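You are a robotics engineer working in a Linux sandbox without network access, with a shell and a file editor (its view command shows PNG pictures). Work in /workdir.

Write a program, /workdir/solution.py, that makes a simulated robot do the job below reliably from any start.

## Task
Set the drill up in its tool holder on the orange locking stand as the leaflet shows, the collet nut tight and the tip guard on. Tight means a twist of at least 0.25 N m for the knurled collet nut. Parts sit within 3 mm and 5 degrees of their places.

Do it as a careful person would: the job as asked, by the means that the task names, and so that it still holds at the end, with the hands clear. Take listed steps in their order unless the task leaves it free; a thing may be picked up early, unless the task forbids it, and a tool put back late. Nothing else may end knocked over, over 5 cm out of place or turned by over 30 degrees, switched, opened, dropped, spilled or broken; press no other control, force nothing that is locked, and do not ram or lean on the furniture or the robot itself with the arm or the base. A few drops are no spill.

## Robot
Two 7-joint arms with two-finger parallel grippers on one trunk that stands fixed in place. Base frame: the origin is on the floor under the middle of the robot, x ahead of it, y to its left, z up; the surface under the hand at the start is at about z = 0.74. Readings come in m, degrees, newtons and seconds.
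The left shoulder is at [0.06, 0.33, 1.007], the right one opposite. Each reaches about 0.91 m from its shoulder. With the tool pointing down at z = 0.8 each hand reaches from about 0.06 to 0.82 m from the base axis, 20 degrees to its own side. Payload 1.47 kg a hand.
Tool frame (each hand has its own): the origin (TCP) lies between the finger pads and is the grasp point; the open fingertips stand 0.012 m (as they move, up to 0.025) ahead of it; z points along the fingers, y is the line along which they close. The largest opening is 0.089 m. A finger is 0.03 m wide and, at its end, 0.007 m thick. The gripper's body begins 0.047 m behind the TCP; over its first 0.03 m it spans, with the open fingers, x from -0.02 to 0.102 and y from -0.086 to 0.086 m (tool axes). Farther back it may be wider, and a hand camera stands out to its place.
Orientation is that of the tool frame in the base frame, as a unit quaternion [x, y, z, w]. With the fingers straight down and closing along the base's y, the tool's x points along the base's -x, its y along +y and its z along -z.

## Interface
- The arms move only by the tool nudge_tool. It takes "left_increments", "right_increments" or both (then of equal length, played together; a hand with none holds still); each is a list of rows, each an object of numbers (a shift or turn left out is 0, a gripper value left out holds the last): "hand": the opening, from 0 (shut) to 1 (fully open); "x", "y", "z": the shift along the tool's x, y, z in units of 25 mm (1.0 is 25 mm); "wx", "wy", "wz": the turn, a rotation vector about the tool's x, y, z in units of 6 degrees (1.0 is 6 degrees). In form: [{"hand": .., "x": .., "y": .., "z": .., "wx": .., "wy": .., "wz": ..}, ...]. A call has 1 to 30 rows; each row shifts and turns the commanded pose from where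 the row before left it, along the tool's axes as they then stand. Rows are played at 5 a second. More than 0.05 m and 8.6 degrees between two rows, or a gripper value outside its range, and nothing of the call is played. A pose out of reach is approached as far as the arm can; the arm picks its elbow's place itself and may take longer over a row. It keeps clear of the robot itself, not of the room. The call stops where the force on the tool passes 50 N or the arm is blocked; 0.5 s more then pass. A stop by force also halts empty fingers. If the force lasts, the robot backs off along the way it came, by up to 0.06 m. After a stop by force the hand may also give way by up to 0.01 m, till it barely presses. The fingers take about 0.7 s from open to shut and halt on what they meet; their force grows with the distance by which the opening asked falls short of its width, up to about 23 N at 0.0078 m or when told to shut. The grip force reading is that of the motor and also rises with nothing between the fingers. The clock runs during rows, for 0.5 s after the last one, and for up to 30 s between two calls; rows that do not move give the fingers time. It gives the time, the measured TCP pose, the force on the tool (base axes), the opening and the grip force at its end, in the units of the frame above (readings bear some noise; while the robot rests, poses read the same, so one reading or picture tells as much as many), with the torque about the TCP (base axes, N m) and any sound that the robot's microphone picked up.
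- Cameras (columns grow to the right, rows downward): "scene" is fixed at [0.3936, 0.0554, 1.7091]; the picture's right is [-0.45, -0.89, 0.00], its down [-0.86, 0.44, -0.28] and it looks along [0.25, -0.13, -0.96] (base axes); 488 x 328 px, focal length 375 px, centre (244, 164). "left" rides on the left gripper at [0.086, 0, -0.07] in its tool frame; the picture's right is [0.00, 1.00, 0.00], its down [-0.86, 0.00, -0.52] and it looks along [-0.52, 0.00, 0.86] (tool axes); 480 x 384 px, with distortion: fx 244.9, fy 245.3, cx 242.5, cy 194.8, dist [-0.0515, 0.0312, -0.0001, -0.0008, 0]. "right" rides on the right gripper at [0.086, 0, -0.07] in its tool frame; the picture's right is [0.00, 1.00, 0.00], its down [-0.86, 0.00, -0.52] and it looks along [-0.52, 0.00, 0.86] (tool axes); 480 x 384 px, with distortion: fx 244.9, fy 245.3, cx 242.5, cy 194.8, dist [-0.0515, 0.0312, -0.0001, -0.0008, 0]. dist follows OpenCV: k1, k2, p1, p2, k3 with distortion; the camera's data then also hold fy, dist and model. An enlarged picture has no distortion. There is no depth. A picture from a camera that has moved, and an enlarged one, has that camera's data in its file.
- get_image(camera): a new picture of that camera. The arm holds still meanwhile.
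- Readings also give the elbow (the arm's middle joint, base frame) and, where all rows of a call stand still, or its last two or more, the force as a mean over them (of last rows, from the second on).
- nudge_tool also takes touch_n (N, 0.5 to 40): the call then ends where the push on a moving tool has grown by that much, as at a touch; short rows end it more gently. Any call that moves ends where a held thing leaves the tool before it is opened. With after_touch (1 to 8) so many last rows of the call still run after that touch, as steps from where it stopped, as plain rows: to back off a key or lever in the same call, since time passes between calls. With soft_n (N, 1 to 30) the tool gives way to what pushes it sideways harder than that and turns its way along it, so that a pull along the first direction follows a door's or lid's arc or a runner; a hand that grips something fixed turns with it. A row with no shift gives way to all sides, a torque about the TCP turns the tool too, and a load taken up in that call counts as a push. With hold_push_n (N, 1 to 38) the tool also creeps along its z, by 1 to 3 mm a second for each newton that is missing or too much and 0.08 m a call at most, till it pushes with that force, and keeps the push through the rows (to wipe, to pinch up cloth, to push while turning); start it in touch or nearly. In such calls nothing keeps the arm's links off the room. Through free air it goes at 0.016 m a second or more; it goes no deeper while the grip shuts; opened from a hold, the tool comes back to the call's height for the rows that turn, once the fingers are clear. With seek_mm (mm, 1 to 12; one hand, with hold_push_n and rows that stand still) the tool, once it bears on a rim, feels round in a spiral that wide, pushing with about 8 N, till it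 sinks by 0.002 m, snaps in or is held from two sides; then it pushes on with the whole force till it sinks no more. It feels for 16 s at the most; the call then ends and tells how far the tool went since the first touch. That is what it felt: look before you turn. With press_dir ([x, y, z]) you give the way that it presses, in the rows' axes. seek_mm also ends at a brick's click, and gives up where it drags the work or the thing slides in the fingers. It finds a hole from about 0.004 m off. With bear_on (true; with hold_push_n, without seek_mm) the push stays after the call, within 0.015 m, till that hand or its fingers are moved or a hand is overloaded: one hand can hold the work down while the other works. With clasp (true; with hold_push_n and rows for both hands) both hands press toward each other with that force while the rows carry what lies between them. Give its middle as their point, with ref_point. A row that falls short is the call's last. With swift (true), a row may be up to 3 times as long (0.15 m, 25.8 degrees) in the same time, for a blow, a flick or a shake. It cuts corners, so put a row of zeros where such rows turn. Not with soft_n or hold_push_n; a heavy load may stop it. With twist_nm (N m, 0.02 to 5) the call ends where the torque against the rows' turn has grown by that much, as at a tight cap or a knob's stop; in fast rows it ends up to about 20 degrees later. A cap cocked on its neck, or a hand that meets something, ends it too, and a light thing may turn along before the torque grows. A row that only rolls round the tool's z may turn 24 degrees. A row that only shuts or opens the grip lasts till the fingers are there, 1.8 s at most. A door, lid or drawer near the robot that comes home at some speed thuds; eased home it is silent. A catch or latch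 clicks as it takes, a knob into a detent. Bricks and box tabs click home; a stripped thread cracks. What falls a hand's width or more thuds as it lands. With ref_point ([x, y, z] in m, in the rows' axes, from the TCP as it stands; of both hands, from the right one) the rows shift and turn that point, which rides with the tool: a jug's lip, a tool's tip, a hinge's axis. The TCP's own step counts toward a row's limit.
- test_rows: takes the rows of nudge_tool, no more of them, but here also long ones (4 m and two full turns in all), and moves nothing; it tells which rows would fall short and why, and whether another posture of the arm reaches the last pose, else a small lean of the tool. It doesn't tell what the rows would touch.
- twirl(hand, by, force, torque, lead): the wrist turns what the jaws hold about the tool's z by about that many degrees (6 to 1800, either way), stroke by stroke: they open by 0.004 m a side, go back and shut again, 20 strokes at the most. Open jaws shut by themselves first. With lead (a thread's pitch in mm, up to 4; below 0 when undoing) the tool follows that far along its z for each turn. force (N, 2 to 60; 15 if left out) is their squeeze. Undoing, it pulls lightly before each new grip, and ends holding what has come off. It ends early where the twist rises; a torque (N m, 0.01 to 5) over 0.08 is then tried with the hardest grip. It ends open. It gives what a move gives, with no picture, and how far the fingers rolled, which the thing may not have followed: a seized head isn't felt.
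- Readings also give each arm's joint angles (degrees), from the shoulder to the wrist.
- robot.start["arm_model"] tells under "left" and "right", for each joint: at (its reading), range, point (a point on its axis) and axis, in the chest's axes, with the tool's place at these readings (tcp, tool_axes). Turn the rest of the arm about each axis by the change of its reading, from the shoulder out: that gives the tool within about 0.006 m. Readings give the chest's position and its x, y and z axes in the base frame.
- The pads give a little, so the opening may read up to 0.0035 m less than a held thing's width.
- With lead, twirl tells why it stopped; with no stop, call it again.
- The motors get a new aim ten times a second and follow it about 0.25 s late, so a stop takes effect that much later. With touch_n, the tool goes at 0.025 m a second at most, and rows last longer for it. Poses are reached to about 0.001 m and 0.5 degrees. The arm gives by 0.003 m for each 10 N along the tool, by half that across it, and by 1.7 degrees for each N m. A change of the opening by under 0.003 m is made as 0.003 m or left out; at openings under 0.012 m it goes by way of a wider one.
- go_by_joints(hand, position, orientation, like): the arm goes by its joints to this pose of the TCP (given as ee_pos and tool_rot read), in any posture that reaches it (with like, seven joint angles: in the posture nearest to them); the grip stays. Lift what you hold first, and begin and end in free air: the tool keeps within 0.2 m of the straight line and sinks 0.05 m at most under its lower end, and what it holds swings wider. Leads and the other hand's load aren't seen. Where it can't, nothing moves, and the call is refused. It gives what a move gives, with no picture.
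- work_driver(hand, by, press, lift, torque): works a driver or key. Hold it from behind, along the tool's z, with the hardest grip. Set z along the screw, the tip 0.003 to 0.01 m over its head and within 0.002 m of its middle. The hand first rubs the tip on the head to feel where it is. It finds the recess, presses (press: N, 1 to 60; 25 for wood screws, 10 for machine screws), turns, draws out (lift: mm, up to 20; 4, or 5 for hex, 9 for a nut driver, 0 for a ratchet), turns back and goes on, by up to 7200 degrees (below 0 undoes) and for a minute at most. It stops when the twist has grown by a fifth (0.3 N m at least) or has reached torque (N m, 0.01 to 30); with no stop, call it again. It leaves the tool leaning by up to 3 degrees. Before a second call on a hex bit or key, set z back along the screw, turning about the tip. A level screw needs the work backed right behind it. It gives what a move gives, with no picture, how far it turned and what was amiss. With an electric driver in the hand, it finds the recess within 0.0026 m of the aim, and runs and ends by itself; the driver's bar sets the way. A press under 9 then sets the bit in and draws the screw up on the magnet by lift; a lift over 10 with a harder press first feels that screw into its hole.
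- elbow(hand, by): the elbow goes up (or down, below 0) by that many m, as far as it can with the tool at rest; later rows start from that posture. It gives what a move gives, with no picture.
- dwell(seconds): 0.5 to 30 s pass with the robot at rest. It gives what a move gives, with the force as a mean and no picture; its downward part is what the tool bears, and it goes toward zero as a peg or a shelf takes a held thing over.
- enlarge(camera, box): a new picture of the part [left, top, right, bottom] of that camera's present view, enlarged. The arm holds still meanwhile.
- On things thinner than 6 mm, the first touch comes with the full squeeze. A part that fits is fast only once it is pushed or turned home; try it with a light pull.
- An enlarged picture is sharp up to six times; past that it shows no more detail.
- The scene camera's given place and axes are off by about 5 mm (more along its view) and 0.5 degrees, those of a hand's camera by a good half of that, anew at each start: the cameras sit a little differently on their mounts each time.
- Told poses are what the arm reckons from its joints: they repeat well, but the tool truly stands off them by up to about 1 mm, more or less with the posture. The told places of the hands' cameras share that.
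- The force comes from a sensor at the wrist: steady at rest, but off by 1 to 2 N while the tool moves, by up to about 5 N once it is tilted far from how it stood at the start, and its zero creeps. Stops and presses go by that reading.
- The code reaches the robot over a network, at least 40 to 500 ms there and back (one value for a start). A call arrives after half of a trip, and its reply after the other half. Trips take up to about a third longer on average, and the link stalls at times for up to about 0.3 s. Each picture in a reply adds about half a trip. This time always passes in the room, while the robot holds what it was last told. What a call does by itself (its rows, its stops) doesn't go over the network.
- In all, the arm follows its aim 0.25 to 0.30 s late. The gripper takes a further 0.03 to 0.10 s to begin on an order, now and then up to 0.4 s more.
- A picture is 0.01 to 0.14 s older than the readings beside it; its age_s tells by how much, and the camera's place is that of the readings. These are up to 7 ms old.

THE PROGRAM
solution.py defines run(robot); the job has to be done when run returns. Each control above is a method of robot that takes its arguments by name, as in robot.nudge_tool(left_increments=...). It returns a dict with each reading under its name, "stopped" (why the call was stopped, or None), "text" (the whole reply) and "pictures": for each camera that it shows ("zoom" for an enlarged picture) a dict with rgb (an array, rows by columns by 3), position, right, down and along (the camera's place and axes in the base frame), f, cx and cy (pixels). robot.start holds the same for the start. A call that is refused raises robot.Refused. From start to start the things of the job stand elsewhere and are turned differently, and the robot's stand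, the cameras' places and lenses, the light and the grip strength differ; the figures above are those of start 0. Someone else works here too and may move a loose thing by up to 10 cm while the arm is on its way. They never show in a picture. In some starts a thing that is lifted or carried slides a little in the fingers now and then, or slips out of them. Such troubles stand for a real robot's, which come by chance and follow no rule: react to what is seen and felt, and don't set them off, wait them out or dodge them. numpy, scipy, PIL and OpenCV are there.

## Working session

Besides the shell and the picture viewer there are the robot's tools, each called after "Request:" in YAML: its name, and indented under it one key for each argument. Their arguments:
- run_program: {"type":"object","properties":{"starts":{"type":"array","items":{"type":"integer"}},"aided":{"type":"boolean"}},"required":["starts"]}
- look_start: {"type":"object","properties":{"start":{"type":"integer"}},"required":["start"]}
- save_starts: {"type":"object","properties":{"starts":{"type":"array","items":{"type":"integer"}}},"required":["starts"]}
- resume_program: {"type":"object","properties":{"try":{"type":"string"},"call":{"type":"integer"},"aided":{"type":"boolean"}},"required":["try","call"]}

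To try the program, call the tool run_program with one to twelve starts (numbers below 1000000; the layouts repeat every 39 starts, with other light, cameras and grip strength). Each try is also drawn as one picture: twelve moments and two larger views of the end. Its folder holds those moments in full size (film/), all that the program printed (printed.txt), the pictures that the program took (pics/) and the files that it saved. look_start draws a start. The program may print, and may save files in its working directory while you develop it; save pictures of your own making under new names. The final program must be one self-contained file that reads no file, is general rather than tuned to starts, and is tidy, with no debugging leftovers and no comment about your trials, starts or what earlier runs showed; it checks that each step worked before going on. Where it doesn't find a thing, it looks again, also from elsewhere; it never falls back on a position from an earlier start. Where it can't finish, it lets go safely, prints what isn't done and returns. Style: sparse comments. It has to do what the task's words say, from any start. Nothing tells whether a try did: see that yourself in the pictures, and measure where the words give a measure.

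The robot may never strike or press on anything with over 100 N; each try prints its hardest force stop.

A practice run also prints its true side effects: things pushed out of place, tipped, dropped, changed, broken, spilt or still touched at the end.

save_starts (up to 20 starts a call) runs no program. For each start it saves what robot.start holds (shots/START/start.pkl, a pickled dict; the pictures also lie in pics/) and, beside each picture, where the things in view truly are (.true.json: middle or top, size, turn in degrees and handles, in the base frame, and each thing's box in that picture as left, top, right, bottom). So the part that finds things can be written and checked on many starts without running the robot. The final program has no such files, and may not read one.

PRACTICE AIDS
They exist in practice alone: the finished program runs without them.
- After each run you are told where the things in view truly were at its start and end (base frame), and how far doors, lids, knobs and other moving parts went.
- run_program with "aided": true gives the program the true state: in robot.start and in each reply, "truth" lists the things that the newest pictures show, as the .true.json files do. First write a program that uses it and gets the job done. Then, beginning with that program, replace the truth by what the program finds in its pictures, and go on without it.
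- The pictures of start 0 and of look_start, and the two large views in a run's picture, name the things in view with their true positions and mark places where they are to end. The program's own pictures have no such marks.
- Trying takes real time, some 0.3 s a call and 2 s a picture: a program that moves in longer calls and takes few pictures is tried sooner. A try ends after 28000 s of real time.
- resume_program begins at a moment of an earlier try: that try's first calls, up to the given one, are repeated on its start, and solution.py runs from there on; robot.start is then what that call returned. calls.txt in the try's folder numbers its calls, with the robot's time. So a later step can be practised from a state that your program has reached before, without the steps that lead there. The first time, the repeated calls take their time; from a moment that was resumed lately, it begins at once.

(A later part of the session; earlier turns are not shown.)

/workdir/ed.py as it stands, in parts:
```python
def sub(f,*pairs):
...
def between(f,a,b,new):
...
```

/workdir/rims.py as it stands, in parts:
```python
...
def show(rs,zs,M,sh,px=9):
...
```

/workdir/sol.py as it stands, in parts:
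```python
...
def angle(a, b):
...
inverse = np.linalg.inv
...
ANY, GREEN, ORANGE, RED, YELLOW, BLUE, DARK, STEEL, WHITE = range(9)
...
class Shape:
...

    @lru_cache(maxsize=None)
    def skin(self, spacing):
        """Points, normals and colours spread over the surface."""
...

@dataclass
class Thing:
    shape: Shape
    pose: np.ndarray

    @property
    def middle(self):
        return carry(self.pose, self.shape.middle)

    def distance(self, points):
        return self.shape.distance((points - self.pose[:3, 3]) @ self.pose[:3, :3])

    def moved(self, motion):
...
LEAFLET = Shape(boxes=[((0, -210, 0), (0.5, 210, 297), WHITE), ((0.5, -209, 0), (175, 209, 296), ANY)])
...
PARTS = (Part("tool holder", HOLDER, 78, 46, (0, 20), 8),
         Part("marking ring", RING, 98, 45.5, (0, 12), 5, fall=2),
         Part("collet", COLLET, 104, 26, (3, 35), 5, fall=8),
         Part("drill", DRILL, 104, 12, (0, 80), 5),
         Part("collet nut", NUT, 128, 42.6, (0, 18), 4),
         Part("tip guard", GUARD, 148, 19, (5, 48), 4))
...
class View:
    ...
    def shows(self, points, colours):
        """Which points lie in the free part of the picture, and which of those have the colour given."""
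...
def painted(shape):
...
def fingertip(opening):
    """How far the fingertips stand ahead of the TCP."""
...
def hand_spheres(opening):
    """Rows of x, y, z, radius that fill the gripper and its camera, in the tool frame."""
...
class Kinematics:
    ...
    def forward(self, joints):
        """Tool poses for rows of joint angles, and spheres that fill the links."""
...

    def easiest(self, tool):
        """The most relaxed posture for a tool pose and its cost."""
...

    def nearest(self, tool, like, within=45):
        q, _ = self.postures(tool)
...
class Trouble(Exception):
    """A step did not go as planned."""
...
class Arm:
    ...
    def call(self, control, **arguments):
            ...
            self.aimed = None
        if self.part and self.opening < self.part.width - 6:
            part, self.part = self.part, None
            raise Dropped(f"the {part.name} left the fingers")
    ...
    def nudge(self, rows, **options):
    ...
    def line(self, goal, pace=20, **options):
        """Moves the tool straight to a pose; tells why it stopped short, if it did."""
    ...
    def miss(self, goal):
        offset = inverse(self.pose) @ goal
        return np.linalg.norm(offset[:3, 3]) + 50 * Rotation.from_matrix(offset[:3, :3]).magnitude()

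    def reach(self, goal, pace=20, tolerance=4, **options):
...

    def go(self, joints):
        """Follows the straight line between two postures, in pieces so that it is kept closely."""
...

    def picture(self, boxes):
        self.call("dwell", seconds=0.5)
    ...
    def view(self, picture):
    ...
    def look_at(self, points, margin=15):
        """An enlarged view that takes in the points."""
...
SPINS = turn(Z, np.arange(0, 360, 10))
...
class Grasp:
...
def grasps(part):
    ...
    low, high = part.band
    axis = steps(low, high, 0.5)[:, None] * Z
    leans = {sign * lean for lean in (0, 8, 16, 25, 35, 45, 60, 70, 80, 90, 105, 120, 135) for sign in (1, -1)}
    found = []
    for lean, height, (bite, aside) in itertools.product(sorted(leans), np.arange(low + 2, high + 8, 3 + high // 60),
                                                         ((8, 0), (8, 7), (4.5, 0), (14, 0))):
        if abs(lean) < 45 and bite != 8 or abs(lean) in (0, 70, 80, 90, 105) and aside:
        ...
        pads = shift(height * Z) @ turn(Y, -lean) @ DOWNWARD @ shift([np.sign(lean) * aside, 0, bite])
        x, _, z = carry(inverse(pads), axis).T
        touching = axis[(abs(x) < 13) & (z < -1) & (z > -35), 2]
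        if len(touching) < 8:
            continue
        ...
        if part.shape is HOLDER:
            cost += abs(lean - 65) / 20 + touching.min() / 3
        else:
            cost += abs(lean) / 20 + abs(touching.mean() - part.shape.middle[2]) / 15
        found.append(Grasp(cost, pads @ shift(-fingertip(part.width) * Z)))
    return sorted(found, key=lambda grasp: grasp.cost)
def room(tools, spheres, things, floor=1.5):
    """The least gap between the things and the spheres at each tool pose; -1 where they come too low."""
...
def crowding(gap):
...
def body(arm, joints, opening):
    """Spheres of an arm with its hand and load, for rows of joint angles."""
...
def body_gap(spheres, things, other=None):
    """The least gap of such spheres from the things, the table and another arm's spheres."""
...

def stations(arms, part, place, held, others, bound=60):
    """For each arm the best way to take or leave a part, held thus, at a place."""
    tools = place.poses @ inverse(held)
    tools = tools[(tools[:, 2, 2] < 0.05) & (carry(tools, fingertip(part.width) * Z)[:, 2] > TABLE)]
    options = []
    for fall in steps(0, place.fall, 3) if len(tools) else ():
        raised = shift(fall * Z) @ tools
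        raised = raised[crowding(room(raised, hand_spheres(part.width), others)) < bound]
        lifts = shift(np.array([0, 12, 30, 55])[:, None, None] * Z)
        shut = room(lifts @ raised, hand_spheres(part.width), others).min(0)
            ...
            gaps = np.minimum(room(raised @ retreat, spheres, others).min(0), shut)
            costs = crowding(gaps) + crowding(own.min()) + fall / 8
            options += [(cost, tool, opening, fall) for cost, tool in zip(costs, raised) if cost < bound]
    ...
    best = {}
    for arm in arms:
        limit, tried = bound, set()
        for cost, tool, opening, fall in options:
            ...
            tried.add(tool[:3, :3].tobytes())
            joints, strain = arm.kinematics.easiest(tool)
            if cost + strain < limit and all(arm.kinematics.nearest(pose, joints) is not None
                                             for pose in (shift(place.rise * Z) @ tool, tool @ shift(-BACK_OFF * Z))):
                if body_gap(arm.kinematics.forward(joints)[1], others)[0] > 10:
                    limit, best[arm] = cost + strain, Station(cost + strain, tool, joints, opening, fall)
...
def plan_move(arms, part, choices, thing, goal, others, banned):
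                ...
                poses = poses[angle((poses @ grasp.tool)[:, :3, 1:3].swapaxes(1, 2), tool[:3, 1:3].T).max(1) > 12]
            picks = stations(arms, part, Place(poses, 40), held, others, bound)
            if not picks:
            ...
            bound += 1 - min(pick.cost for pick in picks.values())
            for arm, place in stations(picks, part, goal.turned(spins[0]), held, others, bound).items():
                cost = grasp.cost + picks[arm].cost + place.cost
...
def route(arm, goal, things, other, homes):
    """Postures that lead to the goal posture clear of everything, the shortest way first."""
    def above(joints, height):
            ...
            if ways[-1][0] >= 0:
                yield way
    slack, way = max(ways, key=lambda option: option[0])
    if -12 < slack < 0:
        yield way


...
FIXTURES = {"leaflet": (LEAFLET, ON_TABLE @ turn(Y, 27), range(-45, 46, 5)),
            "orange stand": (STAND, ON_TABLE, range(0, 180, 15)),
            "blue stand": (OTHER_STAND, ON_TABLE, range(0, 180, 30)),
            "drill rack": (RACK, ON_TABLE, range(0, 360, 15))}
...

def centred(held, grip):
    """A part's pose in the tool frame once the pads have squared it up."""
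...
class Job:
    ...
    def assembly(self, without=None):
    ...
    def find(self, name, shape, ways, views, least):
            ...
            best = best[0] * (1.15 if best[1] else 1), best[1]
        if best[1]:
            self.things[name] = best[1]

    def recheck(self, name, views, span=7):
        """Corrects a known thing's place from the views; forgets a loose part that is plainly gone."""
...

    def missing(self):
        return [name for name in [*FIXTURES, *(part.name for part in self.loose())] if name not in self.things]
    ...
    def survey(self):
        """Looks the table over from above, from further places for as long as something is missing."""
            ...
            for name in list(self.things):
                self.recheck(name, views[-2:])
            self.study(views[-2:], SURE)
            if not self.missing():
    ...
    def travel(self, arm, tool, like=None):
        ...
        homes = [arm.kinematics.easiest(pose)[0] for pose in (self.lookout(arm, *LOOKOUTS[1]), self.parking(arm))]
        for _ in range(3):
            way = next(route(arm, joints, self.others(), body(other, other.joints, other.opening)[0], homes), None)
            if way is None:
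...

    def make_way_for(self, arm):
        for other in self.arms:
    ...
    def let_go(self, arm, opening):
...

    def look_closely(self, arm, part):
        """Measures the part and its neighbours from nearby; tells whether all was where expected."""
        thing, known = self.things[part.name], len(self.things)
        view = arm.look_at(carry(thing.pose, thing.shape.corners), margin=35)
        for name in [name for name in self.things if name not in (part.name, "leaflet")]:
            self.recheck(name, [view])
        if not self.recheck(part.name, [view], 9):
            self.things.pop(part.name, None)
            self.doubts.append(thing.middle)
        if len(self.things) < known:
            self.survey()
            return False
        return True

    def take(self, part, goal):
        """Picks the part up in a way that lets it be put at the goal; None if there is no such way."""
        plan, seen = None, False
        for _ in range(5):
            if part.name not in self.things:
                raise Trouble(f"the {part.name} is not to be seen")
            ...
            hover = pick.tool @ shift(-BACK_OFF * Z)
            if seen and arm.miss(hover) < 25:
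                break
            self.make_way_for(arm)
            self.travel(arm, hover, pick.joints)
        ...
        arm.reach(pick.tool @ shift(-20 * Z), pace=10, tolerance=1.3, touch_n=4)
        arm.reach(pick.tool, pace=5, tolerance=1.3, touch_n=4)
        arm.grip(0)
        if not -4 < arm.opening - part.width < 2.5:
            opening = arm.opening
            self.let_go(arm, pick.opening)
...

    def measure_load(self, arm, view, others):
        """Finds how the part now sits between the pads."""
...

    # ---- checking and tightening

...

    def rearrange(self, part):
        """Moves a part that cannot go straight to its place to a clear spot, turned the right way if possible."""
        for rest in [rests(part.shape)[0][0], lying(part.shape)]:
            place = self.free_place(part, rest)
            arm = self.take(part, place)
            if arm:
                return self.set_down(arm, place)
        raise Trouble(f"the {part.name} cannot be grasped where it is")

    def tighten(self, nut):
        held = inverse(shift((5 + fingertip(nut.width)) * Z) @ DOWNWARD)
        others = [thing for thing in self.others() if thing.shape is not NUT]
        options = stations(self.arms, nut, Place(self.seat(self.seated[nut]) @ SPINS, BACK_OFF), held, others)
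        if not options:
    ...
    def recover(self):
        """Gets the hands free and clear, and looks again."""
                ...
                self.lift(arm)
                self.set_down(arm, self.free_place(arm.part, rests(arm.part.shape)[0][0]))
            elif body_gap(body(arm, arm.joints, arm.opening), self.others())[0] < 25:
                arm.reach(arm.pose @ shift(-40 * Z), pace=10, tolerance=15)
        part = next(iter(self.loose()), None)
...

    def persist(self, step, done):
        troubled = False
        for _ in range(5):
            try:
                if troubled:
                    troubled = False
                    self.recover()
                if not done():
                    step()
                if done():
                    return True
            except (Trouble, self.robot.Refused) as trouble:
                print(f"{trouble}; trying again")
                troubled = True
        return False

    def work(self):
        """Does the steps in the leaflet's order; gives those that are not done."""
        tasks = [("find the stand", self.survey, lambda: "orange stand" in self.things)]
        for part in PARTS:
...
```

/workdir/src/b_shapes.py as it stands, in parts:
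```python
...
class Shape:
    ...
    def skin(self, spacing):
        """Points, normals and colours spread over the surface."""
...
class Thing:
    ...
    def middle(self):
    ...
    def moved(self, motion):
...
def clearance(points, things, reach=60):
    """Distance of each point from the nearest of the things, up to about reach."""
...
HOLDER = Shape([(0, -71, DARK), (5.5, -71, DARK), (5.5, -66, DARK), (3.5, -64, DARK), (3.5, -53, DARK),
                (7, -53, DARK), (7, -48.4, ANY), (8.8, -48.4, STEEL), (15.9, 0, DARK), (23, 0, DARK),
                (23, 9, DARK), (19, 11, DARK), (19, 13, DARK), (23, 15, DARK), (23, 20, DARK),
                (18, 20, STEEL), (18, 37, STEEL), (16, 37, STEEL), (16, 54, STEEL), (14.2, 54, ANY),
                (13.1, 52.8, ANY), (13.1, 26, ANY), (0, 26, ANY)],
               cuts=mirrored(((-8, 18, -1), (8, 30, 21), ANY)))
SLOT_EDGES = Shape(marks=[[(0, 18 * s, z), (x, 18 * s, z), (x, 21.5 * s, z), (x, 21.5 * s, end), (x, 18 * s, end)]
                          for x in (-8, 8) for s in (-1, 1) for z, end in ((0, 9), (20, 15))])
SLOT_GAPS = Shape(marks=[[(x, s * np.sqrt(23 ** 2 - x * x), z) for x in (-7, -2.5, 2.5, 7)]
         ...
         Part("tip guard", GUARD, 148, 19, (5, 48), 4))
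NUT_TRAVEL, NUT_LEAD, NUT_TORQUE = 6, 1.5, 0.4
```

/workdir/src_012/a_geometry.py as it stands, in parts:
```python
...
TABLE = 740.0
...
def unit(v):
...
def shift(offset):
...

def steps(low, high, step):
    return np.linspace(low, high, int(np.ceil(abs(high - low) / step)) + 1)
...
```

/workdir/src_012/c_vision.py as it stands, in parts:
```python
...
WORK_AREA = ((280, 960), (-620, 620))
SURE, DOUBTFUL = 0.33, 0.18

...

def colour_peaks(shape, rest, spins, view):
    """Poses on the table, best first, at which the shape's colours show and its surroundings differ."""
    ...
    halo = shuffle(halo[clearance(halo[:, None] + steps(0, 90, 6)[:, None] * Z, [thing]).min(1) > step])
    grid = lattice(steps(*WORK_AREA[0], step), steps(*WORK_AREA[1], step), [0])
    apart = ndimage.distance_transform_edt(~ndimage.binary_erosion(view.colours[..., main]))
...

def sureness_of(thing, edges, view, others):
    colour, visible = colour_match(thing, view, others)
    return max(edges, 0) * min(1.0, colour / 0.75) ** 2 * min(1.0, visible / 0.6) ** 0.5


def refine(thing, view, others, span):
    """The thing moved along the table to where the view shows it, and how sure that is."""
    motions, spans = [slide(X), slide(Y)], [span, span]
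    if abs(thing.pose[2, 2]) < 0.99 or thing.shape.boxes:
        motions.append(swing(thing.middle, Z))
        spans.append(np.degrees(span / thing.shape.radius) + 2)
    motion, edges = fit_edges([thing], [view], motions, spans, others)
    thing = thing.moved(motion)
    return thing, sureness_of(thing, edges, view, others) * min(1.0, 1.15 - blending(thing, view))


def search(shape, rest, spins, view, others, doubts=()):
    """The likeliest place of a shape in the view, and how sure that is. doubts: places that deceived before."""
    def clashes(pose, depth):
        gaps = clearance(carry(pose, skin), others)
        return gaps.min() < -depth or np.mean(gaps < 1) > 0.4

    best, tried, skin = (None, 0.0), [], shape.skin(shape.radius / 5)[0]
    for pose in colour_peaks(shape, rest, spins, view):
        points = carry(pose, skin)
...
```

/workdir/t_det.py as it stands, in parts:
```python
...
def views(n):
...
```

View /workdir/v/roll.png

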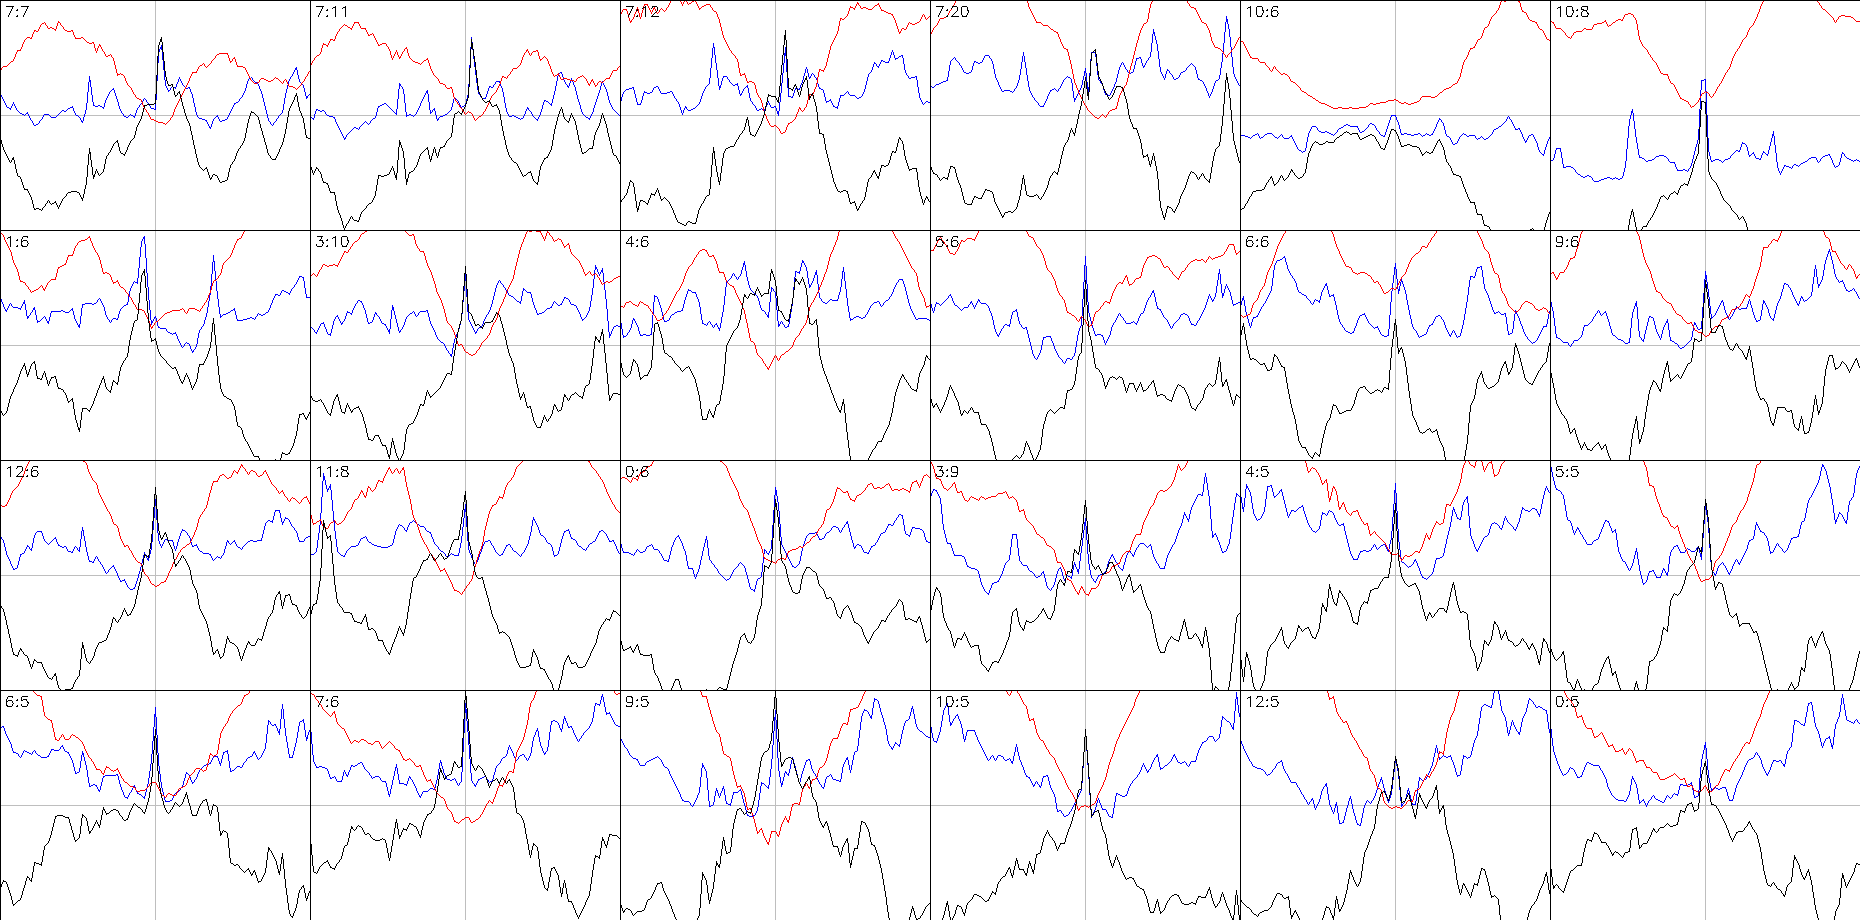

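```bash
cd /workdir && export OMP_NUM_THREADS=1 OPENBLAS_NUM_THREADS=1 && python3 - <<'E'
from ed import *
sub('a_geometry.py',
("""def steps(low""","""def rotation_between(a, b):
    return np.degrees(Rotation.from_matrix(a[:3, :3].T @ b[:3, :3]).magnitude())


def steps(low"""))
sub('b_shapes.py',
("NUT_TRAVEL, NUT_LEAD, NUT_TORQUE = 6, 1.5, 0.4\n",
'''NUT_TRAVEL, NUT_LEAD, NUT_TORQUE = 6, 1.5, 0.4
KEY_HEIGHT = 9


def grounded(shape, attitude):
    """The pose, turned as given, at which the shape touches the table below the base's origin."""
    points = carry(attitude, shape.skin(2)[0])
    return shift([*-carry(attitude, shape.middle)[:2], TABLE - points[:, 2].min()]) @ attitude


def lying(shape, pitch=0):
    return grounded(shape, turn(Y, 90 - pitch) @ turn(Z, 90))


def rests(shape):
    """The ways a part can lie on the table, the usual one first, each with the turns that differ."""
    turns = range(0, 360, 12 if shape.radius > 40 else 24)
    upright, inverted = ((grounded(shape, turn(X, flip)), [0]) for flip in (0, 180))
    on_side = lying(shape, -2.6 * (shape is GUARD)), turns
    return {HOLDER: [on_side, (lying(shape, 13), turns)], DRILL: [on_side],
            RING: [upright, on_side]}.get(shape, [upright, on_side, inverted])
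'''))
sub('c_vision.py',
("SURE, DOUBTFUL = 0.33, 0.18","PLAIN, SURE, DOUBTFUL = 0.45, 0.33, 0.18"),
("def colour_peaks(shape, rest, spins, view):","def colour_peaks(shape, rest, spins, view, area):"),
("steps(*WORK_AREA[0], step), steps(*WORK_AREA[1], step)","steps(*area[0], step), steps(*area[1], step)"),
("def search(shape, rest, spins, view, others, doubts=()):","def search(shape, rest, spins, view, others, doubts=(), area=WORK_AREA):"),
("in colour_peaks(shape, rest, spins, view):","in colour_peaks(shape, rest, spins, view, area):"))
between('c_vision.py','def sureness_of','def search','''def sureness_of(thing, edges, view, others):
    colour, visible = colour_match(thing, view, others)
    return max(edges, 0) * min(1.0, colour / 0.75) ** 2 * min(1.0, visible / 0.6) ** 0.5


def fit_loose(thing, view, others, motions, spans, sigmas=None):
    motion, edges = fit_edges([thing], [view], motions, spans, others, sigmas)
    thing = thing.moved(motion)
    return thing, sureness_of(thing, edges, view, others) * min(1.0, 1.15 - blending(thing, view))


def refine(thing, view, others, span, may_turn=True):
    """The thing moved along the table to where the view shows it, and how sure that is."""
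    motions, spans = [slide(X), slide(Y)], [span, span]
    if may_turn and (abs(thing.pose[2, 2]) < 0.99 or thing.shape.boxes):
        motions.append(swing(thing.middle, Z))
        spans.append(np.degrees(span / thing.shape.radius) + 2)
    return fit_loose(thing, view, others, motions, spans)


''')
open('src/c_vision.py','a').write('''def surest(finds):
    return max(finds, key=lambda find: find[1])


def settled(thing, eye, others):
    """The thing moved along the line of sight till it rests on the table or on what is under it."""
    offsets = steps(-40, 20, 0.5)[:, None] * unit(thing.middle - eye)
    points = carry(thing.pose, thing.shape.skin(thing.shape.radius / 8)[0]) + offsets[:, None]
    above = points[..., 2].min(1) > TABLE
    free = above & (clearance(points, others).min(1) > -1.5)
    fitting = np.flatnonzero(free if free.any() else above)
    return thing.moved(shift(offsets[fitting[-1]])) if len(fitting) else thing


def leaning(thing, view, others):
    """The best fit of a part that may lean on something."""
    finds = []
    for tilts in lattice([0, -14, 14], [0, -14, 14]):
        tipping = [swing(thing.middle, axis) for axis in thing.pose[:3, :2].T]
        start = settled(thing.moved(combine(tipping, tilts)), view.eye, others)
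        motions = [slide(X), slide(Y), *(swing(start.middle, axis) for axis in start.pose[:3, :2].T)]
        finds.append(fit_loose(start, view, others, [*motions, slide(unit(view.eye - start.middle))],
                               [4, 4, 7, 7, 0], [9, 9, 9, 9, 3]))
    return refine(settled(surest(finds)[0], view.eye, others), view, others, 2)


def rolled(holder, view, others):
    """The holder turned about its axis to where the view shows its slots."""
    def evidence(roll):
        pose = holder.pose @ turn(Z, roll)
        edges, gaps = (Outline([Thing(shape, pose)], view, [*others, Thing(HOLDER, pose)], [slide(X)])
                       for shape in (SLOT_EDGES, SLOT_GAPS))
        return edges.response(0, 0.5).sum() - gaps.response(0, 0.5).sum() - min(abs(roll), 20) / 6

    return Thing(HOLDER, holder.pose @ turn(Z, max(steps(-90, 90, 1), key=evidence)))


def examine(guess, view, others):
    """How a part lies near the place guessed, seen from close by, and how sure that is."""
    shape, ways = guess.shape, rests(guess.shape)
    best = refine(guess, view, others, 9)
    if best[1] < PLAIN or guess.pose[2, 2] < 0.99 and shape is not HOLDER:
        area = [(middle - 25, middle + 25) for middle in guess.middle[:2]]
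        finds = [best] + [search(shape, rest, spins, view, others, area=area) for rest, spins in ways]
        finds = [(thing, sureness) for thing, sureness in finds if thing]
        finds += [refine(thing.moved(turn_about(thing.middle, Z, 180)), view, others, 5)
                  for thing, _ in finds if abs(thing.pose[2, 2]) < 0.5]
        best = surest([(best[0], 1.03 * best[1])] + finds)
        other = leaning(best[0], view, others)
        best = other if other[1] > 1.15 * best[1] else best
    return rolled(best[0], view, others) if shape is HOLDER else best[0], best[1]


def lengthwise(thing, views):
    """A long thing moved along itself to where the views together show its ends."""
    def fitted(start):
        motion, edges = fit_edges([start], views, [slide(thing.pose[:3, 1])], [15])
        return start.moved(motion), edges * sum(np.prod(colour_match(start.moved(motion), view, ())) for view in views)

    return surest(fitted(thing.moved(shift(offset * thing.pose[:3, 1]))) for offset in steps(-210, 210, 30))[0]


''')
E
tail -c 300 src/c_vision.py | cat -A | tail -4; grep -n "def surest" -B6 src/c_vision.py; cat build.py
```

```text
$
    return surest(fitted(thing.moved(shift(offset * thing.pose[:3, 1]))) for offset in steps(-210, 210, 30))[0]$
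$
$
276-            best = thing, sureness
277-        if len(tried) * best[1] > 1 and best[1] > SURE or len(tried) == 12:
278-            break
279-    return best
280-
281-
282:def surest(finds):
import glob,sys
src=''.join(open(f).read() for f in sorted(glob.glob('/workdir/src/[a-y]_*.py')))
open('/workdir/sol.py','w').write(src.rstrip()+'\n')
if len(sys.argv)>1:
    open('/workdir/solution.py','w').write(src.rstrip()+'\n'+''.join('\n\n'+open(f).read() for f in sys.argv[1:] if f!='final'))
```

```bash
cd /workdir && export OMP_NUM_THREADS=1 OPENBLAS_NUM_THREADS=1 && python3 - <<'E'
from ed import *
between('d_arm.py','    def easiest(self','    def nearest','''    def easiest(self, tool, like=None):
        """The most relaxed posture for a tool pose and its cost, with the way there from the posture like."""
        q, height = self.postures(tool)
        if not len(q):
            return None, np.inf
        strain = (((q[:, 2] / 70) ** 2 + (q[:, 4] / 120) ** 2 + (q[:, 0] / 150) ** 2 + (q[:, 6] / 150) ** 2
                   + (np.maximum(0, abs(q[:, 6]) - 140) / 20) ** 2 + (np.maximum(0, 60 - q[:, 3]) / 15) ** 2)
                  + (300 - height) / 300 + 0.5 * (q[:, 5] < 0))
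        if like is not None:
            strain += np.linalg.norm((q - like) / ([100] * 6 + [300]), axis=1)
        return q[np.argmin(strain)], strain.min()

''')
sub('d_arm.py',
("""        if self.part and self.opening < self.part.width - 6:
""","""        if self.part and (self.opening < self.part.width / 2 or "left the tool" in (reply["stopped"] or "")):
"""),
("""        offset = inverse(self.pose) @ goal
        return np.linalg.norm(offset[:3, 3]) + 50 * Rotation.from_matrix(offset[:3, :3]).magnitude()
""","""        return np.linalg.norm(goal[:3, 3] - self.pose[:3, 3]) + 0.87 * rotation_between(goal, self.pose)
"""))
between('d_arm.py','    def go(self','    def picture','''    def go(self, joints, stride=50):
        """Follows the straight line between two postures, in pieces so that it is kept closely."""
        pieces = 1 + int(np.max(np.abs(joints - self.joints) / [1, 1, 1, 1, 1.4, 1.4, 2.4]) / stride)
        postures = np.linspace(self.joints, joints, pieces + 1)[1:]
        for posture, tool in zip(postures, self.kinematics.forward(postures)[0]):
            self.aimed = None
            try:
                reply = self.call("go_by_joints", hand=self.hand, position=(tool[:3, 3] / 1000).tolist(),
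                                  orientation=Rotation.from_matrix(tool[:3, :3]).as_quat().tolist(),
                                  like=posture.tolist())
            except self.robot.Refused:
                if stride > 10:
                    self.go(posture, 10)
                else:
                    self.reach(tool, tolerance=15, touch_n=6)
                continue
            if reply["stopped"]:
                raise Trouble(f"the {self.hand} arm was stopped: {reply['stopped']}")

''')
between('e_plan.py','@dataclass\nclass Place','@dataclass\nclass Station','''@dataclass
class Place:
    poses: np.ndarray   # of the part
    rise: float         # how far above them the hand must be able to start
    fall: float = 0     # how far above them it may let go
    costs: np.ndarray = 0

    def turned(self, spin):
        return Place(self.poses @ spin, self.rise, self.fall, self.costs)


''')
sub('e_plan.py',
("((8, 0), (8, 7), (4.5, 0), (14, 0))","((8, 0), (8, 7), (4, 0), (14, 0))"),
("cost += abs(lean - 65) / 20 + touching.min() / 3","cost += abs(lean - 75) / 25 + touching.min() / 3"),
('''def stations(arms, part, place, held, others, bound=60):
    """For each arm the best way to take or leave a part, held thus, at a place."""
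    tools = place.poses @ inverse(held)
    tools = tools[(tools[:, 2, 2] < 0.05) & (carry(tools, fingertip(part.width) * Z)[:, 2] > TABLE)]
    options = []
    for fall in steps(0, place.fall, 3) if len(tools) else ():
        raised = shift(fall * Z) @ tools
        raised = raised[crowding(room(raised, hand_spheres(part.width), others)) < bound]
''','''def stations(starts, part, place, held, others, bound=60):
    """The best way to take or leave a part, held thus, at a place, for each arm from its posture in starts."""
    tools = place.poses @ inverse(held)
    usable = (tools[:, 2, 2] < 0.05) & (place.costs < bound)
    tools, extras = tools[usable], np.broadcast_to(place.costs, usable.shape)[usable]
    options = []
    for fall in steps(0, place.fall, 3) if len(tools) else ():
        raised = shift(fall * Z) @ tools
        free = crowding(room(raised, hand_spheres(part.width), others)) + extras < bound
        raised = raised[free]
'''),
("crowding(own.min()) + fall / 8","crowding(own.min()) + extras[free] + fall / 8"),
("    for arm in arms:\n        limit, tried","    for arm, like in starts.items():\n        limit, tried"),
("arm.kinematics.easiest(tool)\n","arm.kinematics.easiest(tool, like)\n"),
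("picks = stations(arms, part,","picks = stations({arm: arm.joints for arm in arms}, part,"),
("""            for arm, place in stations(picks, part, goal""","""            starts = {arm: pick.joints for arm, pick in picks.items()}
            for arm, place in stations(starts, part, goal"""),
('"""Postures that lead to the goal posture clear of everything, the shortest way first."""','"""Postures that lead to the goal posture clear of everything; None if there are none."""'),
("""                yield way
    slack, way = max(ways, key=lambda option: option[0])
    if -12 < slack < 0:
        yield way
""","""                return way
    slack, way = max(ways, key=lambda option: option[0])
    return way if slack > -12 else None
"""))
between('f_job.py','def lying','def centred','')
sub('f_job.py',
("""        if best[1]:
            self.things[name] = best[1]
""","""        if best[1]:
            self.things[name] = lengthwise(best[1], views) if shape is LEAFLET else best[1]
"""))
between('f_job.py','    def recheck','    def missing','''    def recheck(self, name, views):
        """Corrects a known thing's place from the views; tells whether it is there, None if they don't show."""
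        thing, others = self.things[name], self.others(name)
        visible, view = max(((colour_match(thing, view, others)[1], view) for view in views), key=lambda v: v[0])
        if visible > 0.15:
            found, sureness = refine(thing, view, others, 7, may_turn=name not in FIXTURES)
            if sureness > 0.8 * SURE * min(1.0, visible / 0.6) ** 0.5:
                distance = np.linalg.norm(view.eye - found.middle)
                if distance < 330 and visible > 0.4 or np.linalg.norm(found.middle - thing.middle) > distance / 80:
                    self.things[name] = found
                return True
        return False if visible > 0.7 else None

''')
sub('f_job.py',
("""                self.recheck(name, views[-2:])
""","""                if self.recheck(name, views[-2:]) is False and name not in FIXTURES:
                    del self.things[name]
"""))
between('f_job.py',"        for _ in range(3):\n            way = next(","    def make_way_for",'''        way = route(arm, joints, self.others(), body(other, other.joints, other.opening)[0], homes)
        if way is None:
            raise Trouble(f"the {arm.hand} arm has no free way")
        for posture in way:
            arm.go(posture)

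''')
between('f_job.py','    def look_closely','    def take','''    def look_closely(self, arm, part):
        """Measures the part and its neighbours from nearby; tells whether all was where expected."""
        guess, known = self.things[part.name], len(self.things)
        corners = carry(guess.pose, guess.shape.corners)
        view = arm.look_at(corners, margin=35)
        for name, thing in list(self.things.items()):
            if name not in (part.name, "leaflet") and clearance(corners, [thing]).min() < 50:
                if self.recheck(name, [view]) is False and name not in FIXTURES and bare_table(thing, view):
                    del self.things[name]
        self.things[part.name], sureness = examine(guess, view, self.others(part.name))
        if sureness < 0.8 * SURE:
            del self.things[part.name]
            self.doubts.append(guess.middle)
        if len(self.things) < known:
            self.survey()
            return False
        return True

''')
sub('c_vision.py',("def colour_peaks",'''def bare_table(thing, view):
    inside, green = view.shows(carry(thing.pose, painted(thing.shape)[0]), GREEN)
    return green.sum() > 0.7 * inside.sum()


def colour_peaks'''))
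sub('f_job.py',
("""        arm.reach(pick.tool, pace=5, tolerance=1.3, touch_n=4)
        arm.grip(0)
        if not -4 < arm.opening - part.width < 2.5:
""","""        if not arm.line(pick.tool, pace=5, touch_n=4) and arm.miss(pick.tool) > 1.3:
            arm.line(pick.tool, pace=5, touch_n=4)
        if arm.miss(pick.tool) > 4:
            self.let_go(arm, pick.opening)
            raise Trouble(f"the fingers do not get round the {part.name}")
        arm.grip(0)
        if not -5 < arm.opening - part.width < 2.5:
"""),
("""            if seen and arm.miss(hover) < 25:
                break
""","""            if seen and arm.miss(hover) < 25 and np.abs(arm.joints - pick.joints).max() < 60:
                break
"""))
between('f_job.py','    def measure_load','    # ---- checking','''    def measure_load(self, arm, view):
        """Finds how the part now sits between the pads, where it may have slid or swung."""
        tool, load, others = arm.pose, arm.load, self.others()
        across = tool[:3, 1]
        down = unit(-Z + across * across[2])
        grip = carry(load.pose, pinched(arm.part, arm.held).mean() * Z)
        motions = [slide(down), slide(np.cross(down, across)), swing(grip, across)]

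        def fitted(swung, spans, sigmas):
            start = load.moved(turn_about(grip, across, swung))
            motion, edges = fit_edges([start], [view], motions, spans, others, sigmas)
            return start.moved(motion), (edges + 2 * sureness_of(start.moved(motion), edges, view, others)) / 3

        best = fitted(0, [10, 2, 6], [3, 0.3, 1])
        if best[1] < PLAIN:
            other = surest(fitted(swung, [12, 5, 6], [4, 1, 3]) for swung in steps(-60, 60, 10))
            best = other if other[1] > 1.15 * best[1] else best
        if best[1] < DOUBTFUL:
            raise Trouble(f"the {arm.part.name} is not seen in the fingers")
        arm.held = inverse(tool) @ (rolled(best[0], view, others) if load.shape is HOLDER else best[0]).pose

    def measure_stand(self, view, covers, without=None):
        """Centres the stand on what the view shows of it and the parts in it; gives its pose as the camera sees it."""
        stand, top = self.things["orange stand"], self.seat(self.top(without))[:3, 3]
        others = [thing for thing in self.things.values() if thing is not stand] + covers
        motions = [slide(X), slide(Y), swing(top, Z), swing(top, X), swing(top, Y)]
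        motion, matched = fit_edges([*self.assembly(without)[::-1], stand], [view], motions, [7, 7, 0, 0, 0], others,
                                    sigmas=[9, 9, 0.1, 0.1, 0.1])
        if matched < DOUBTFUL:
            raise Trouble("the stand is not seen from nearby")
        seen = motion @ stand.pose
        stand.pose = shift((carry(motion, top) - top) * [1, 1, 0]) @ stand.pose
        return seen

    def station(self, arm, place):
        return stations({arm: arm.joints}, arm.part, place, arm.held, self.others()).get(arm)

    def approach(self, arm, place):
        """Brings the held part over the place; gives the station there."""
        station = self.station(arm, place)
        if station is None:
            raise Trouble(f"the {arm.part.name} cannot be put down the way it is held")
        self.travel(arm, shift((place.rise - station.fall) * Z) @ station.tool, station.joints)
        return station

    def free_place(self, part, ways):
        """Poses for a part on clear spots of the table in front of the robot, the first way of lying preferred."""
        spots = lattice(steps(400, 520, 30), steps(-300, 300, 40), [TABLE + 10])
        gaps = clearance(spots, self.others(part.name), 140)
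        spots = shift(spots[np.argsort(np.abs(spots[:, 1]) / 20 - gaps)[:2]] * [1, 1, 0])[:, None, None]
        rolls = turn(Z, [0, 180]) if part.shape is HOLDER else SPINS[::3]
        poses = [(spots @ SPINS[::4, None] @ rest @ (rolls if rest[2, 2] < 0.99 else np.eye(4))).reshape(-1, 4, 4)
                 for rest in ways]
        return Place(np.vstack(poses), 50, 3, np.repeat(10 * np.arange(len(poses)), list(map(len, poses))))

    def set_down(self, arm, place):
        station = self.approach(arm, place)
        lowest = shift(-station.fall * Z) @ station.tool
        arm.line(shift(-6 * Z) @ lowest, pace=2.5, touch_n=3.5)
        self.things[arm.part.name] = Thing(arm.part.shape, lowest @ arm.held)
        self.let_go(arm, station.opening)

    def goal(self, part):
        """Where the part belongs. The holder may also be left on top of the keys, to be taken anew from there."""
        seat, rise = self.seat(part.seat), self.top() - part.seat - part.shape.low[2] + 25
        if part.shape is not HOLDER:
            return Place(seat @ SPINS, rise, part.fall)
        poses = np.vstack([seat @ turn(Z, [0, 180]), seat @ shift(KEY_HEIGHT * Z) @ SPINS[1::2]])
        return Place(poses, rise, costs=12 * (np.arange(len(poses)) > 1))

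    def aim(self, arm):
        """Measures the held part and the stand in one view."""
        part = arm.part
        corners = np.vstack([carry(arm.load.pose, part.shape.corners), carry(self.seat(part.seat), part.shape.corners),
                             carry(self.seat(77), lattice([-34, 34], [-34, 34], [0]))])
        view = arm.look_at(corners, margin=8)
        self.measure_load(arm, view)
        self.measure_stand(view, [arm.load])

    def line_up(self, arm, station, height):
        """Brings the part to that height right over its seat; gives the tool pose that seats it.

        Gives None if the part has turned so far in the fingers that the station no longer serves.
        """
        seated = inverse(self.seat(0)) @ shift(-station.fall * Z) @ station.tool @ arm.held
        for looks in range(3):
            self.aim(arm)
            tool = self.seat(0) @ seated @ inverse(arm.held)
            if rotation_between(tool, station.tool) > 8:
                return None
            if looks and arm.miss(shift(height * Z) @ tool) < 1.3:
                break
            arm.reach(shift(height * Z) @ tool, pace=5, tolerance=0.9, touch_n=5)
        return tool

    def insert(self, arm):
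        part, goal = arm.part, self.goal(arm.part)
        mouth, tries = goal.rise - 25, 0
        for _ in range(6):
            station = self.approach(arm, goal)
            tool = self.line_up(arm, station, mouth + 5)
            if tool is None:
                continue
            station = self.station(arm, Place((tool @ arm.held)[None], 0, part.fall)) or station
            if self.lower(arm, tool, mouth, station.fall, feel=tries > 0):
                return self.let_go(arm, station.opening)
            arm.reach(shift((mouth + 12) * Z) @ tool, pace=5)
            tries += 1
        raise Trouble(f"the {part.name} does not go in")

    def lower(self, arm, tool, mouth, fall, feel):
        """Lowers the held part by touch; tells whether it is in far enough to be let go."""
        def left():
            return arm.pose[2, 3] - tool[2, 3] - fall

        part, end = arm.part, fall or -4
        for height in steps(mouth - 4, end, 22):
            if arm.line(shift(height * Z) @ tool, pace=2.5, touch_n=part.push):
                break
        if part.shape is HOLDER:
            for twist in (3, -3, 6, -6):
                if abs(left() - KEY_HEIGHT) < 4:
                    turned = turn_about(self.seat(0)[:3, 3], Z, twist) @ tool
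                    arm.reach(shift((left() + 2) * Z) @ turned, pace=2)
                    arm.line(shift(end * Z) @ turned, pace=2, touch_n=part.push)
            return left() < 25
        if left() > 2.5 and feel:
            arm.nudge([{}], hold_push_n=part.push + 2, seek_mm=3, press_dir=(-arm.pose[2, :3]).tolist())
        return left() < 2.5

''')
between('f_job.py','    def rearrange','    def tighten','''    def rearrange(self, part):
        """Moves a part that cannot go straight to its place to a clear spot, turned the right way if possible."""
        place = self.free_place(part, [rest for rest, _ in rests(part.shape)[:2]])
        arm = self.take(part, place)
        if arm is None:
            raise Trouble(f"the {part.name} cannot be grasped where it is")
        self.set_down(arm, place)

''')
sub('f_job.py',
("""        options = stations(self.arms, nut, Place(""","""        starts = {arm: arm.joints for arm in self.arms}
        options = stations(starts, nut, Place("""),
("""            joints, strain = arm.kinematics.easiest(tool)
            return np.inf if joints is None else strain + np.linalg.norm(joints - arm.joints) / 60

""","""            return arm.kinematics.easiest(tool, arm.joints)[1] + rotation_between(tool, arm.pose) / 100

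"""),
("""                self.set_down(arm, self.free_place(arm.part, rests(arm.part.shape)[0][0]))
            elif body_gap(body(arm, arm.joints, arm.opening), self.others())[0] < 25:
""","""                as_held = grounded(arm.part.shape, shift(-arm.load.pose[:3, 3]) @ arm.load.pose)
                self.set_down(arm, self.free_place(arm.part, [rests(arm.part.shape)[0][0], as_held]))
            elif room(arm.pose, hand_spheres(arm.opening), self.others()) < 12:
"""))
between('f_job.py','    def persist','    def work','''    def persist(self, step, done):
        """Repeats a step till it is done. A part that slips out costs little of the patience."""
        patience, troubled = 6, False
        while patience > 0:
            try:
                if troubled:
                    troubled = False
                    self.recover()
                if not done():
                    step()
                if done():
                    return True
                patience -= 0.5
            except (Trouble, self.robot.Refused) as trouble:
                print(f"{trouble}; trying again")
                patience, troubled = patience - (0.4 if isinstance(trouble, Dropped) else 1), True
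        return False

''')
sub('e_plan.py',
("@lru_cache(maxsize=None)\ndef grasps",'''def pinched(part, held):
    """The heights along the part's axis that lie between the pads."""
    heights = steps(*part.band, 0.5)
    x, _, z = (carry(held, heights[:, None] * Z) - fingertip(part.width) * Z).T
    return heights[(abs(x) < 13) & (z < -1) & (z > -35)]


@lru_cache(maxsize=None)
def grasps'''),
("    axis = steps(low, high, 0.5)[:, None] * Z\n",""),
("""        x, _, z = carry(inverse(pads), axis).T
        touching = axis[(abs(x) < 13) & (z < -1) & (z > -35), 2]
""","""        tool = pads @ shift(-fingertip(part.width) * Z)
        touching = pinched(part, inverse(tool))
"""),
("Grasp(cost, pads @ shift(-fingertip(part.width) * Z))","Grasp(cost, tool)"))
sub('f_job.py',("grip = carry(load.pose, pinched(arm.part, arm.held).mean() * Z)","""heights = pinched(arm.part, arm.held)
        grip = carry(load.pose, np.mean(heights if len(heights) else arm.part.band) * Z)"""))
E
python3 build.py && cat > t_hand.py <<'E'
from vw import *
import sol
class A:
    def __init__(s,d): s.pose=d['tool'];s.part=next(p for p in PARTS if p.shape is getattr(sol,d['held'][0]));s.held=d['held'][1]
    load=property(lambda s:Thing(s.part.shape,s.pose@s.held))
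class J:
    def __init__(s,th): s.o=[t for k,t in th.items() if k!='held']
    def others(s): return s.o
S=[];f0=sol.surest
def sp(f):
    r=f0(f);S.append(r[1]);return r
sol.surest=sp
rng=np.random.default_rng(0)
KEY={"HOLDER": "holder", "RING": "ring", "COLLET": "collet", "DRILL": "bit", "NUT": "nut", "GUARD": "guard"}
for run in sys.argv[1:]:
    last=None
    for f in sorted(glob.glob(f'runs/{run}/v*.pkl')):
        d=load(f)
        if not d['held'] or d['held'][0]==last: continue
        last=d['held'][0];n=int(f[-7:-4]);v,th,d=getview(run,n);T=tr(d,KEY[last]);out=[]
        for pert in (0,1):
            a=A(d);S.clear()
            if pert:
                g=carry(a.held,pinched(a.part,a.held).mean()*Z);pv=rng.uniform(-30,30);up=inverse(a.pose)[:3,2]
                a.held=shift(up*rng.uniform(0,8))@turn_about(g,Y,pv)@a.held
            try: Job.measure_load(J(th),a,v);e=a.load.middle-np.array(T['centre'])*1e3;out.append(f"{e.round(1)} tilt {angle(a.load.pose[:3,2],Z):.0f}/{T['tilt']} wide {S and round(S[0],2)}")
            except Trouble as e: out.append('FAIL')
        print(run[4:],n,last,out[0],'| pv %.0f'%pv,out[1],flush=True)
E
(python3 t_hand.py 012_start{3,4,5,6,10,1} > v/h1.txt &  python3 t_hand.py 012_start{7,9,11,12} > v/h2.txt; wait); cat v/h1.txt v/h2.txt | sed 's/  */ /g'
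```

```text
start3 10 HOLDER [ 0.2 -0.3 0.3] tilt 0/0 wide [] | pv 8 [ 0.1 -0.9 -0.4] tilt 0/0 wide 0.56
start3 18 RING [ 0.3 0.3 -1.6] tilt 0/1 wide [] | pv -28 [-0.2 0.5 -2.1] tilt 0/1 wide 0.66
start3 22 COLLET [ 1.2 0. -0.9] tilt 0/0 wide [] | pv 19 [ 1.1 0.1 -1.6] tilt 0/0 wide 0.54
start3 26 DRILL [-0.3 -0.5 -1. ] tilt 0/0 wide [] | pv 6 [ 0.1 -0.2 -0.2] tilt 1/0 wide 0.54
start3 30 NUT [ 0.9 -0.6 -0.4] tilt 0/0 wide [] | pv 3 [ 1.1 -0.4 -0.1] tilt 2/0 wide []
start3 36 GUARD [ 0.1 -1.1 -1.4] tilt 0/0 wide [] | pv 19 [-0.4 -1.5 -2.1] tilt 0/0 wide 0.58
start4 6 HOLDER [ 0.1 -1.6 1.3] tilt 1/0 wide [] | pv 21 [ 0.1 -1.7 1.4] tilt 1/0 wide 0.5
start4 10 RING [-0.2 -0.4 -0.8] tilt 0/0 wide [] | pv 14 [-0.5 -0.6 -1.1] tilt 1/0 wide 0.73
start4 16 COLLET [-0.2 -0.8 0.3] tilt 0/0 wide [] | pv 22 [-0.1 -0.9 0.7] tilt 0/0 wide 0.56
start4 20 DRILL [-0.8 -0.4 -1.9] tilt 0/0 wide 0.52 | pv -12 [-1. -0.6 -2. ] tilt 0/0 wide 0.51
start4 40 NUT [ 0.3 0. -0.4] tilt 0/0 wide 0.44 | pv -28 [ 0. -0.2 -0.6] tilt 1/0 wide 0.44
start4 46 GUARD [-0.6 0.3 -1.5] tilt 0/0 wide [] | pv 10 [-0.7 0.3 -2.2] tilt 10/0 wide []
start5 6 HOLDER [-0.6 1.1 1.1] tilt 0/0 wide [] | pv 7 [-0.6 1.3 0.9] tilt 0/0 wide 0.57
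start5 10 RING [ 0.2 0.1 -0.5] tilt 1/0 wide [] | pv 30 [-0.2 0.3 -1.1] tilt 2/0 wide 0.7
start5 14 COLLET [ 0. -0.4 -1.1] tilt 0/0 wide [] | pv 11 [-0. -0.3 -1.2] tilt 0/0 wide 0.55
start5 18 DRILL [-0.2 0.4 -1.3] tilt 0/0 wide [] | pv 11 [-0.2 0.4 -1.2] tilt 1/0 wide 0.58
start5 22 NUT [-0.1 0.2 -0.9] tilt 0/0 wide [] | pv -22 [-0.1 0.2 -0.8] tilt 0/0 wide 0.51
start5 28 GUARD [ 0.3 -0.5 -0.8] tilt 0/0 wide [] | pv 2 [ 0.3 -0.5 -0.9] tilt 0/0 wide []
start6 6 HOLDER [0.6 0.1 1. ] tilt 0/0 wide [] | pv -1 [0.6 0.2 1.1] tilt 0/0 wide []
start6 12 RING [-0.1 1.1 -0.4] tilt 1/0 wide [] | pv 26 [-0.1 1.1 -0.4] tilt 2/0 wide 0.65
start6 16 COLLET [-0.5 1.7 -0.7] tilt 0/0 wide [] | pv 4 [-0.2 1.5 -0.9] tilt 2/0 wide []
start6 20 DRILL [-0. 0.3 -0. ] tilt 0/0 wide [] | pv 6 [ 1.1 1.3 -0.4] tilt 4/0 wide []
start6 24 NUT [ 0. 0.5 -0.5] tilt 0/0 wide [] | pv -7 [-0.1 0.4 -0.6] tilt 3/0 wide []
start6 30 GUARD [-1.2 1.7 -1.3] tilt 1/0 wide [] | pv -16 [-1.3 1.8 -1.3] tilt 1/0 wide 0.53
start10 6 HOLDER [-0.7 -2.5 2.6] tilt 13/16 wide 0.49 | pv -25 [-0.7 -3. 2.9] tilt 13/16 wide 0.46
start1 6 HOLDER [ 0.4 1.1 -0.3] tilt 49/48 wide 0.6 | pv 17 [-0.5 -0.6 1.4] tilt 49/48 wide 0.43
start7 7 HOLDER [1.2 0.8 1.2] tilt 1/0 wide [] | pv 8 [1.3 1. 0.9] tilt 1/0 wide 0.48
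start7 24 RING [0.9 0.3 0.4] tilt 0/0 wide [] | pv -28 [0.8 0.3 0.4] tilt 0/0 wide 0.69
start7 28 COLLET [ 0.5 0.9 -0.5] tilt 0/0 wide [] | pv 19 [0.9 0.7 0. ] tilt 0/0 wide 0.58
start7 32 DRILL [0.5 1.2 0.3] tilt 0/1 wide [] | pv 6 [ 0.4 1. -0.1] tilt 1/1 wide 0.52
start7 36 NUT [0.6 0.3 0.3] tilt 0/0 wide [] | pv 3 [0.8 0.2 0.4] tilt 1/0 wide []
start7 42 GUARD [ 0.3 1. -0.8] tilt 1/0 wide [] | pv 19 [ 0.3 1. -1.3] tilt 1/0 wide 0.57
start9 6 HOLDER [-0. -0.3 -0.2] tilt 0/0 wide [] | pv 21 [-0.1 -0.5 -0.5] tilt 0/0 wide 0.61
start9 10 RING [-0.1 -0.3 -0.6] tilt 0/0 wide [] | pv 14 [-0.7 -0.5 -1.2] tilt 0/0 wide 0.66
start9 16 COLLET [ 0.1 -0. -0.9] tilt 0/0 wide [] | pv 22 [ 0. -0.1 -0.9] tilt 0/0 wide 0.54
start9 20 DRILL [ 0. -0.1 0.1] tilt 0/0 wide 0.41 | pv -12 [-0.5 -0.3 -0.5] tilt 0/0 wide 0.41
start9 24 NUT [-0.1 -0.2 -0.8] tilt 0/0 wide [] | pv -28 [-0.2 -0.2 -0.9] tilt 1/0 wide 0.63
start9 30 GUARD [-0.3 0.2 -1.3] tilt 0/0 wide [] | pv 10 [-0.3 0.3 -1.9] tilt 10/0 wide []
start11 6 HOLDER [ 0.3 -0.4 0.1] tilt 90/90 wide [] | pv 7 [0.6 0.1 0.2] tilt 90/90 wide 0.48
start11 12 RING [ 0.6 0.2 -0.4] tilt 0/0 wide [] | pv 30 [ 0. -0.1 -1. ] tilt 0/0 wide 0.7
start11 16 COLLET [-0.1 -0.5 -0.6] tilt 0/0 wide [] | pv 11 [-0.2 -0.5 -0.7] tilt 0/0 wide 0.59
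start11 20 DRILL [-0.3 -0.4 -1.3] tilt 2/0 wide 0.47 | pv 11 [ 0.1 -0.1 -1. ] tilt 2/0 wide 0.44
start11 25 NUT [ 0.2 -0.3 -0.6] tilt 0/0 wide [] | pv -22 [-0. -0.4 -0.7] tilt 0/0 wide 0.46
start11 32 GUARD [-0.1 -0.5 -0.6] tilt 0/0 wide [] | pv 2 [-0.1 -0.4 -0.8] tilt 1/0 wide []
start12 6 HOLDER [-0.2 -1.1 -0.2] tilt 0/0 wide [] | pv -1 [-0.2 -1. -0.1] tilt 0/0 wide []
start12 14 RING [ 0.2 -0.9 -0. ] tilt 0/0 wide [] | pv 26 [-0.8 -0.4 -0.5] tilt 1/0 wide 0.69
start12 18 COLLET [ 0.8 -0.3 -0.1] tilt 0/0 wide [] | pv 4 [ 1.1 -0.5 -0.3] tilt 2/0 wide []
start12 22 DRILL [-0.3 0.1 0.1] tilt 0/0 wide [] | pv 6 [-0.3 0. -0.2] tilt 1/0 wide 0.52
start12 26 NUT [-0.1 -0.2 -0.8] tilt 0/0 wide [] | pv -7 [-0. -0.3 -0.9] tilt 5/0 wide []
start12 32 GUARD [-0.3 -0.1 -0.4] tilt 0/0 wide [] | pv -16 [-1.3 -0.9 -1.8] tilt 1/0 wide 0.57
```

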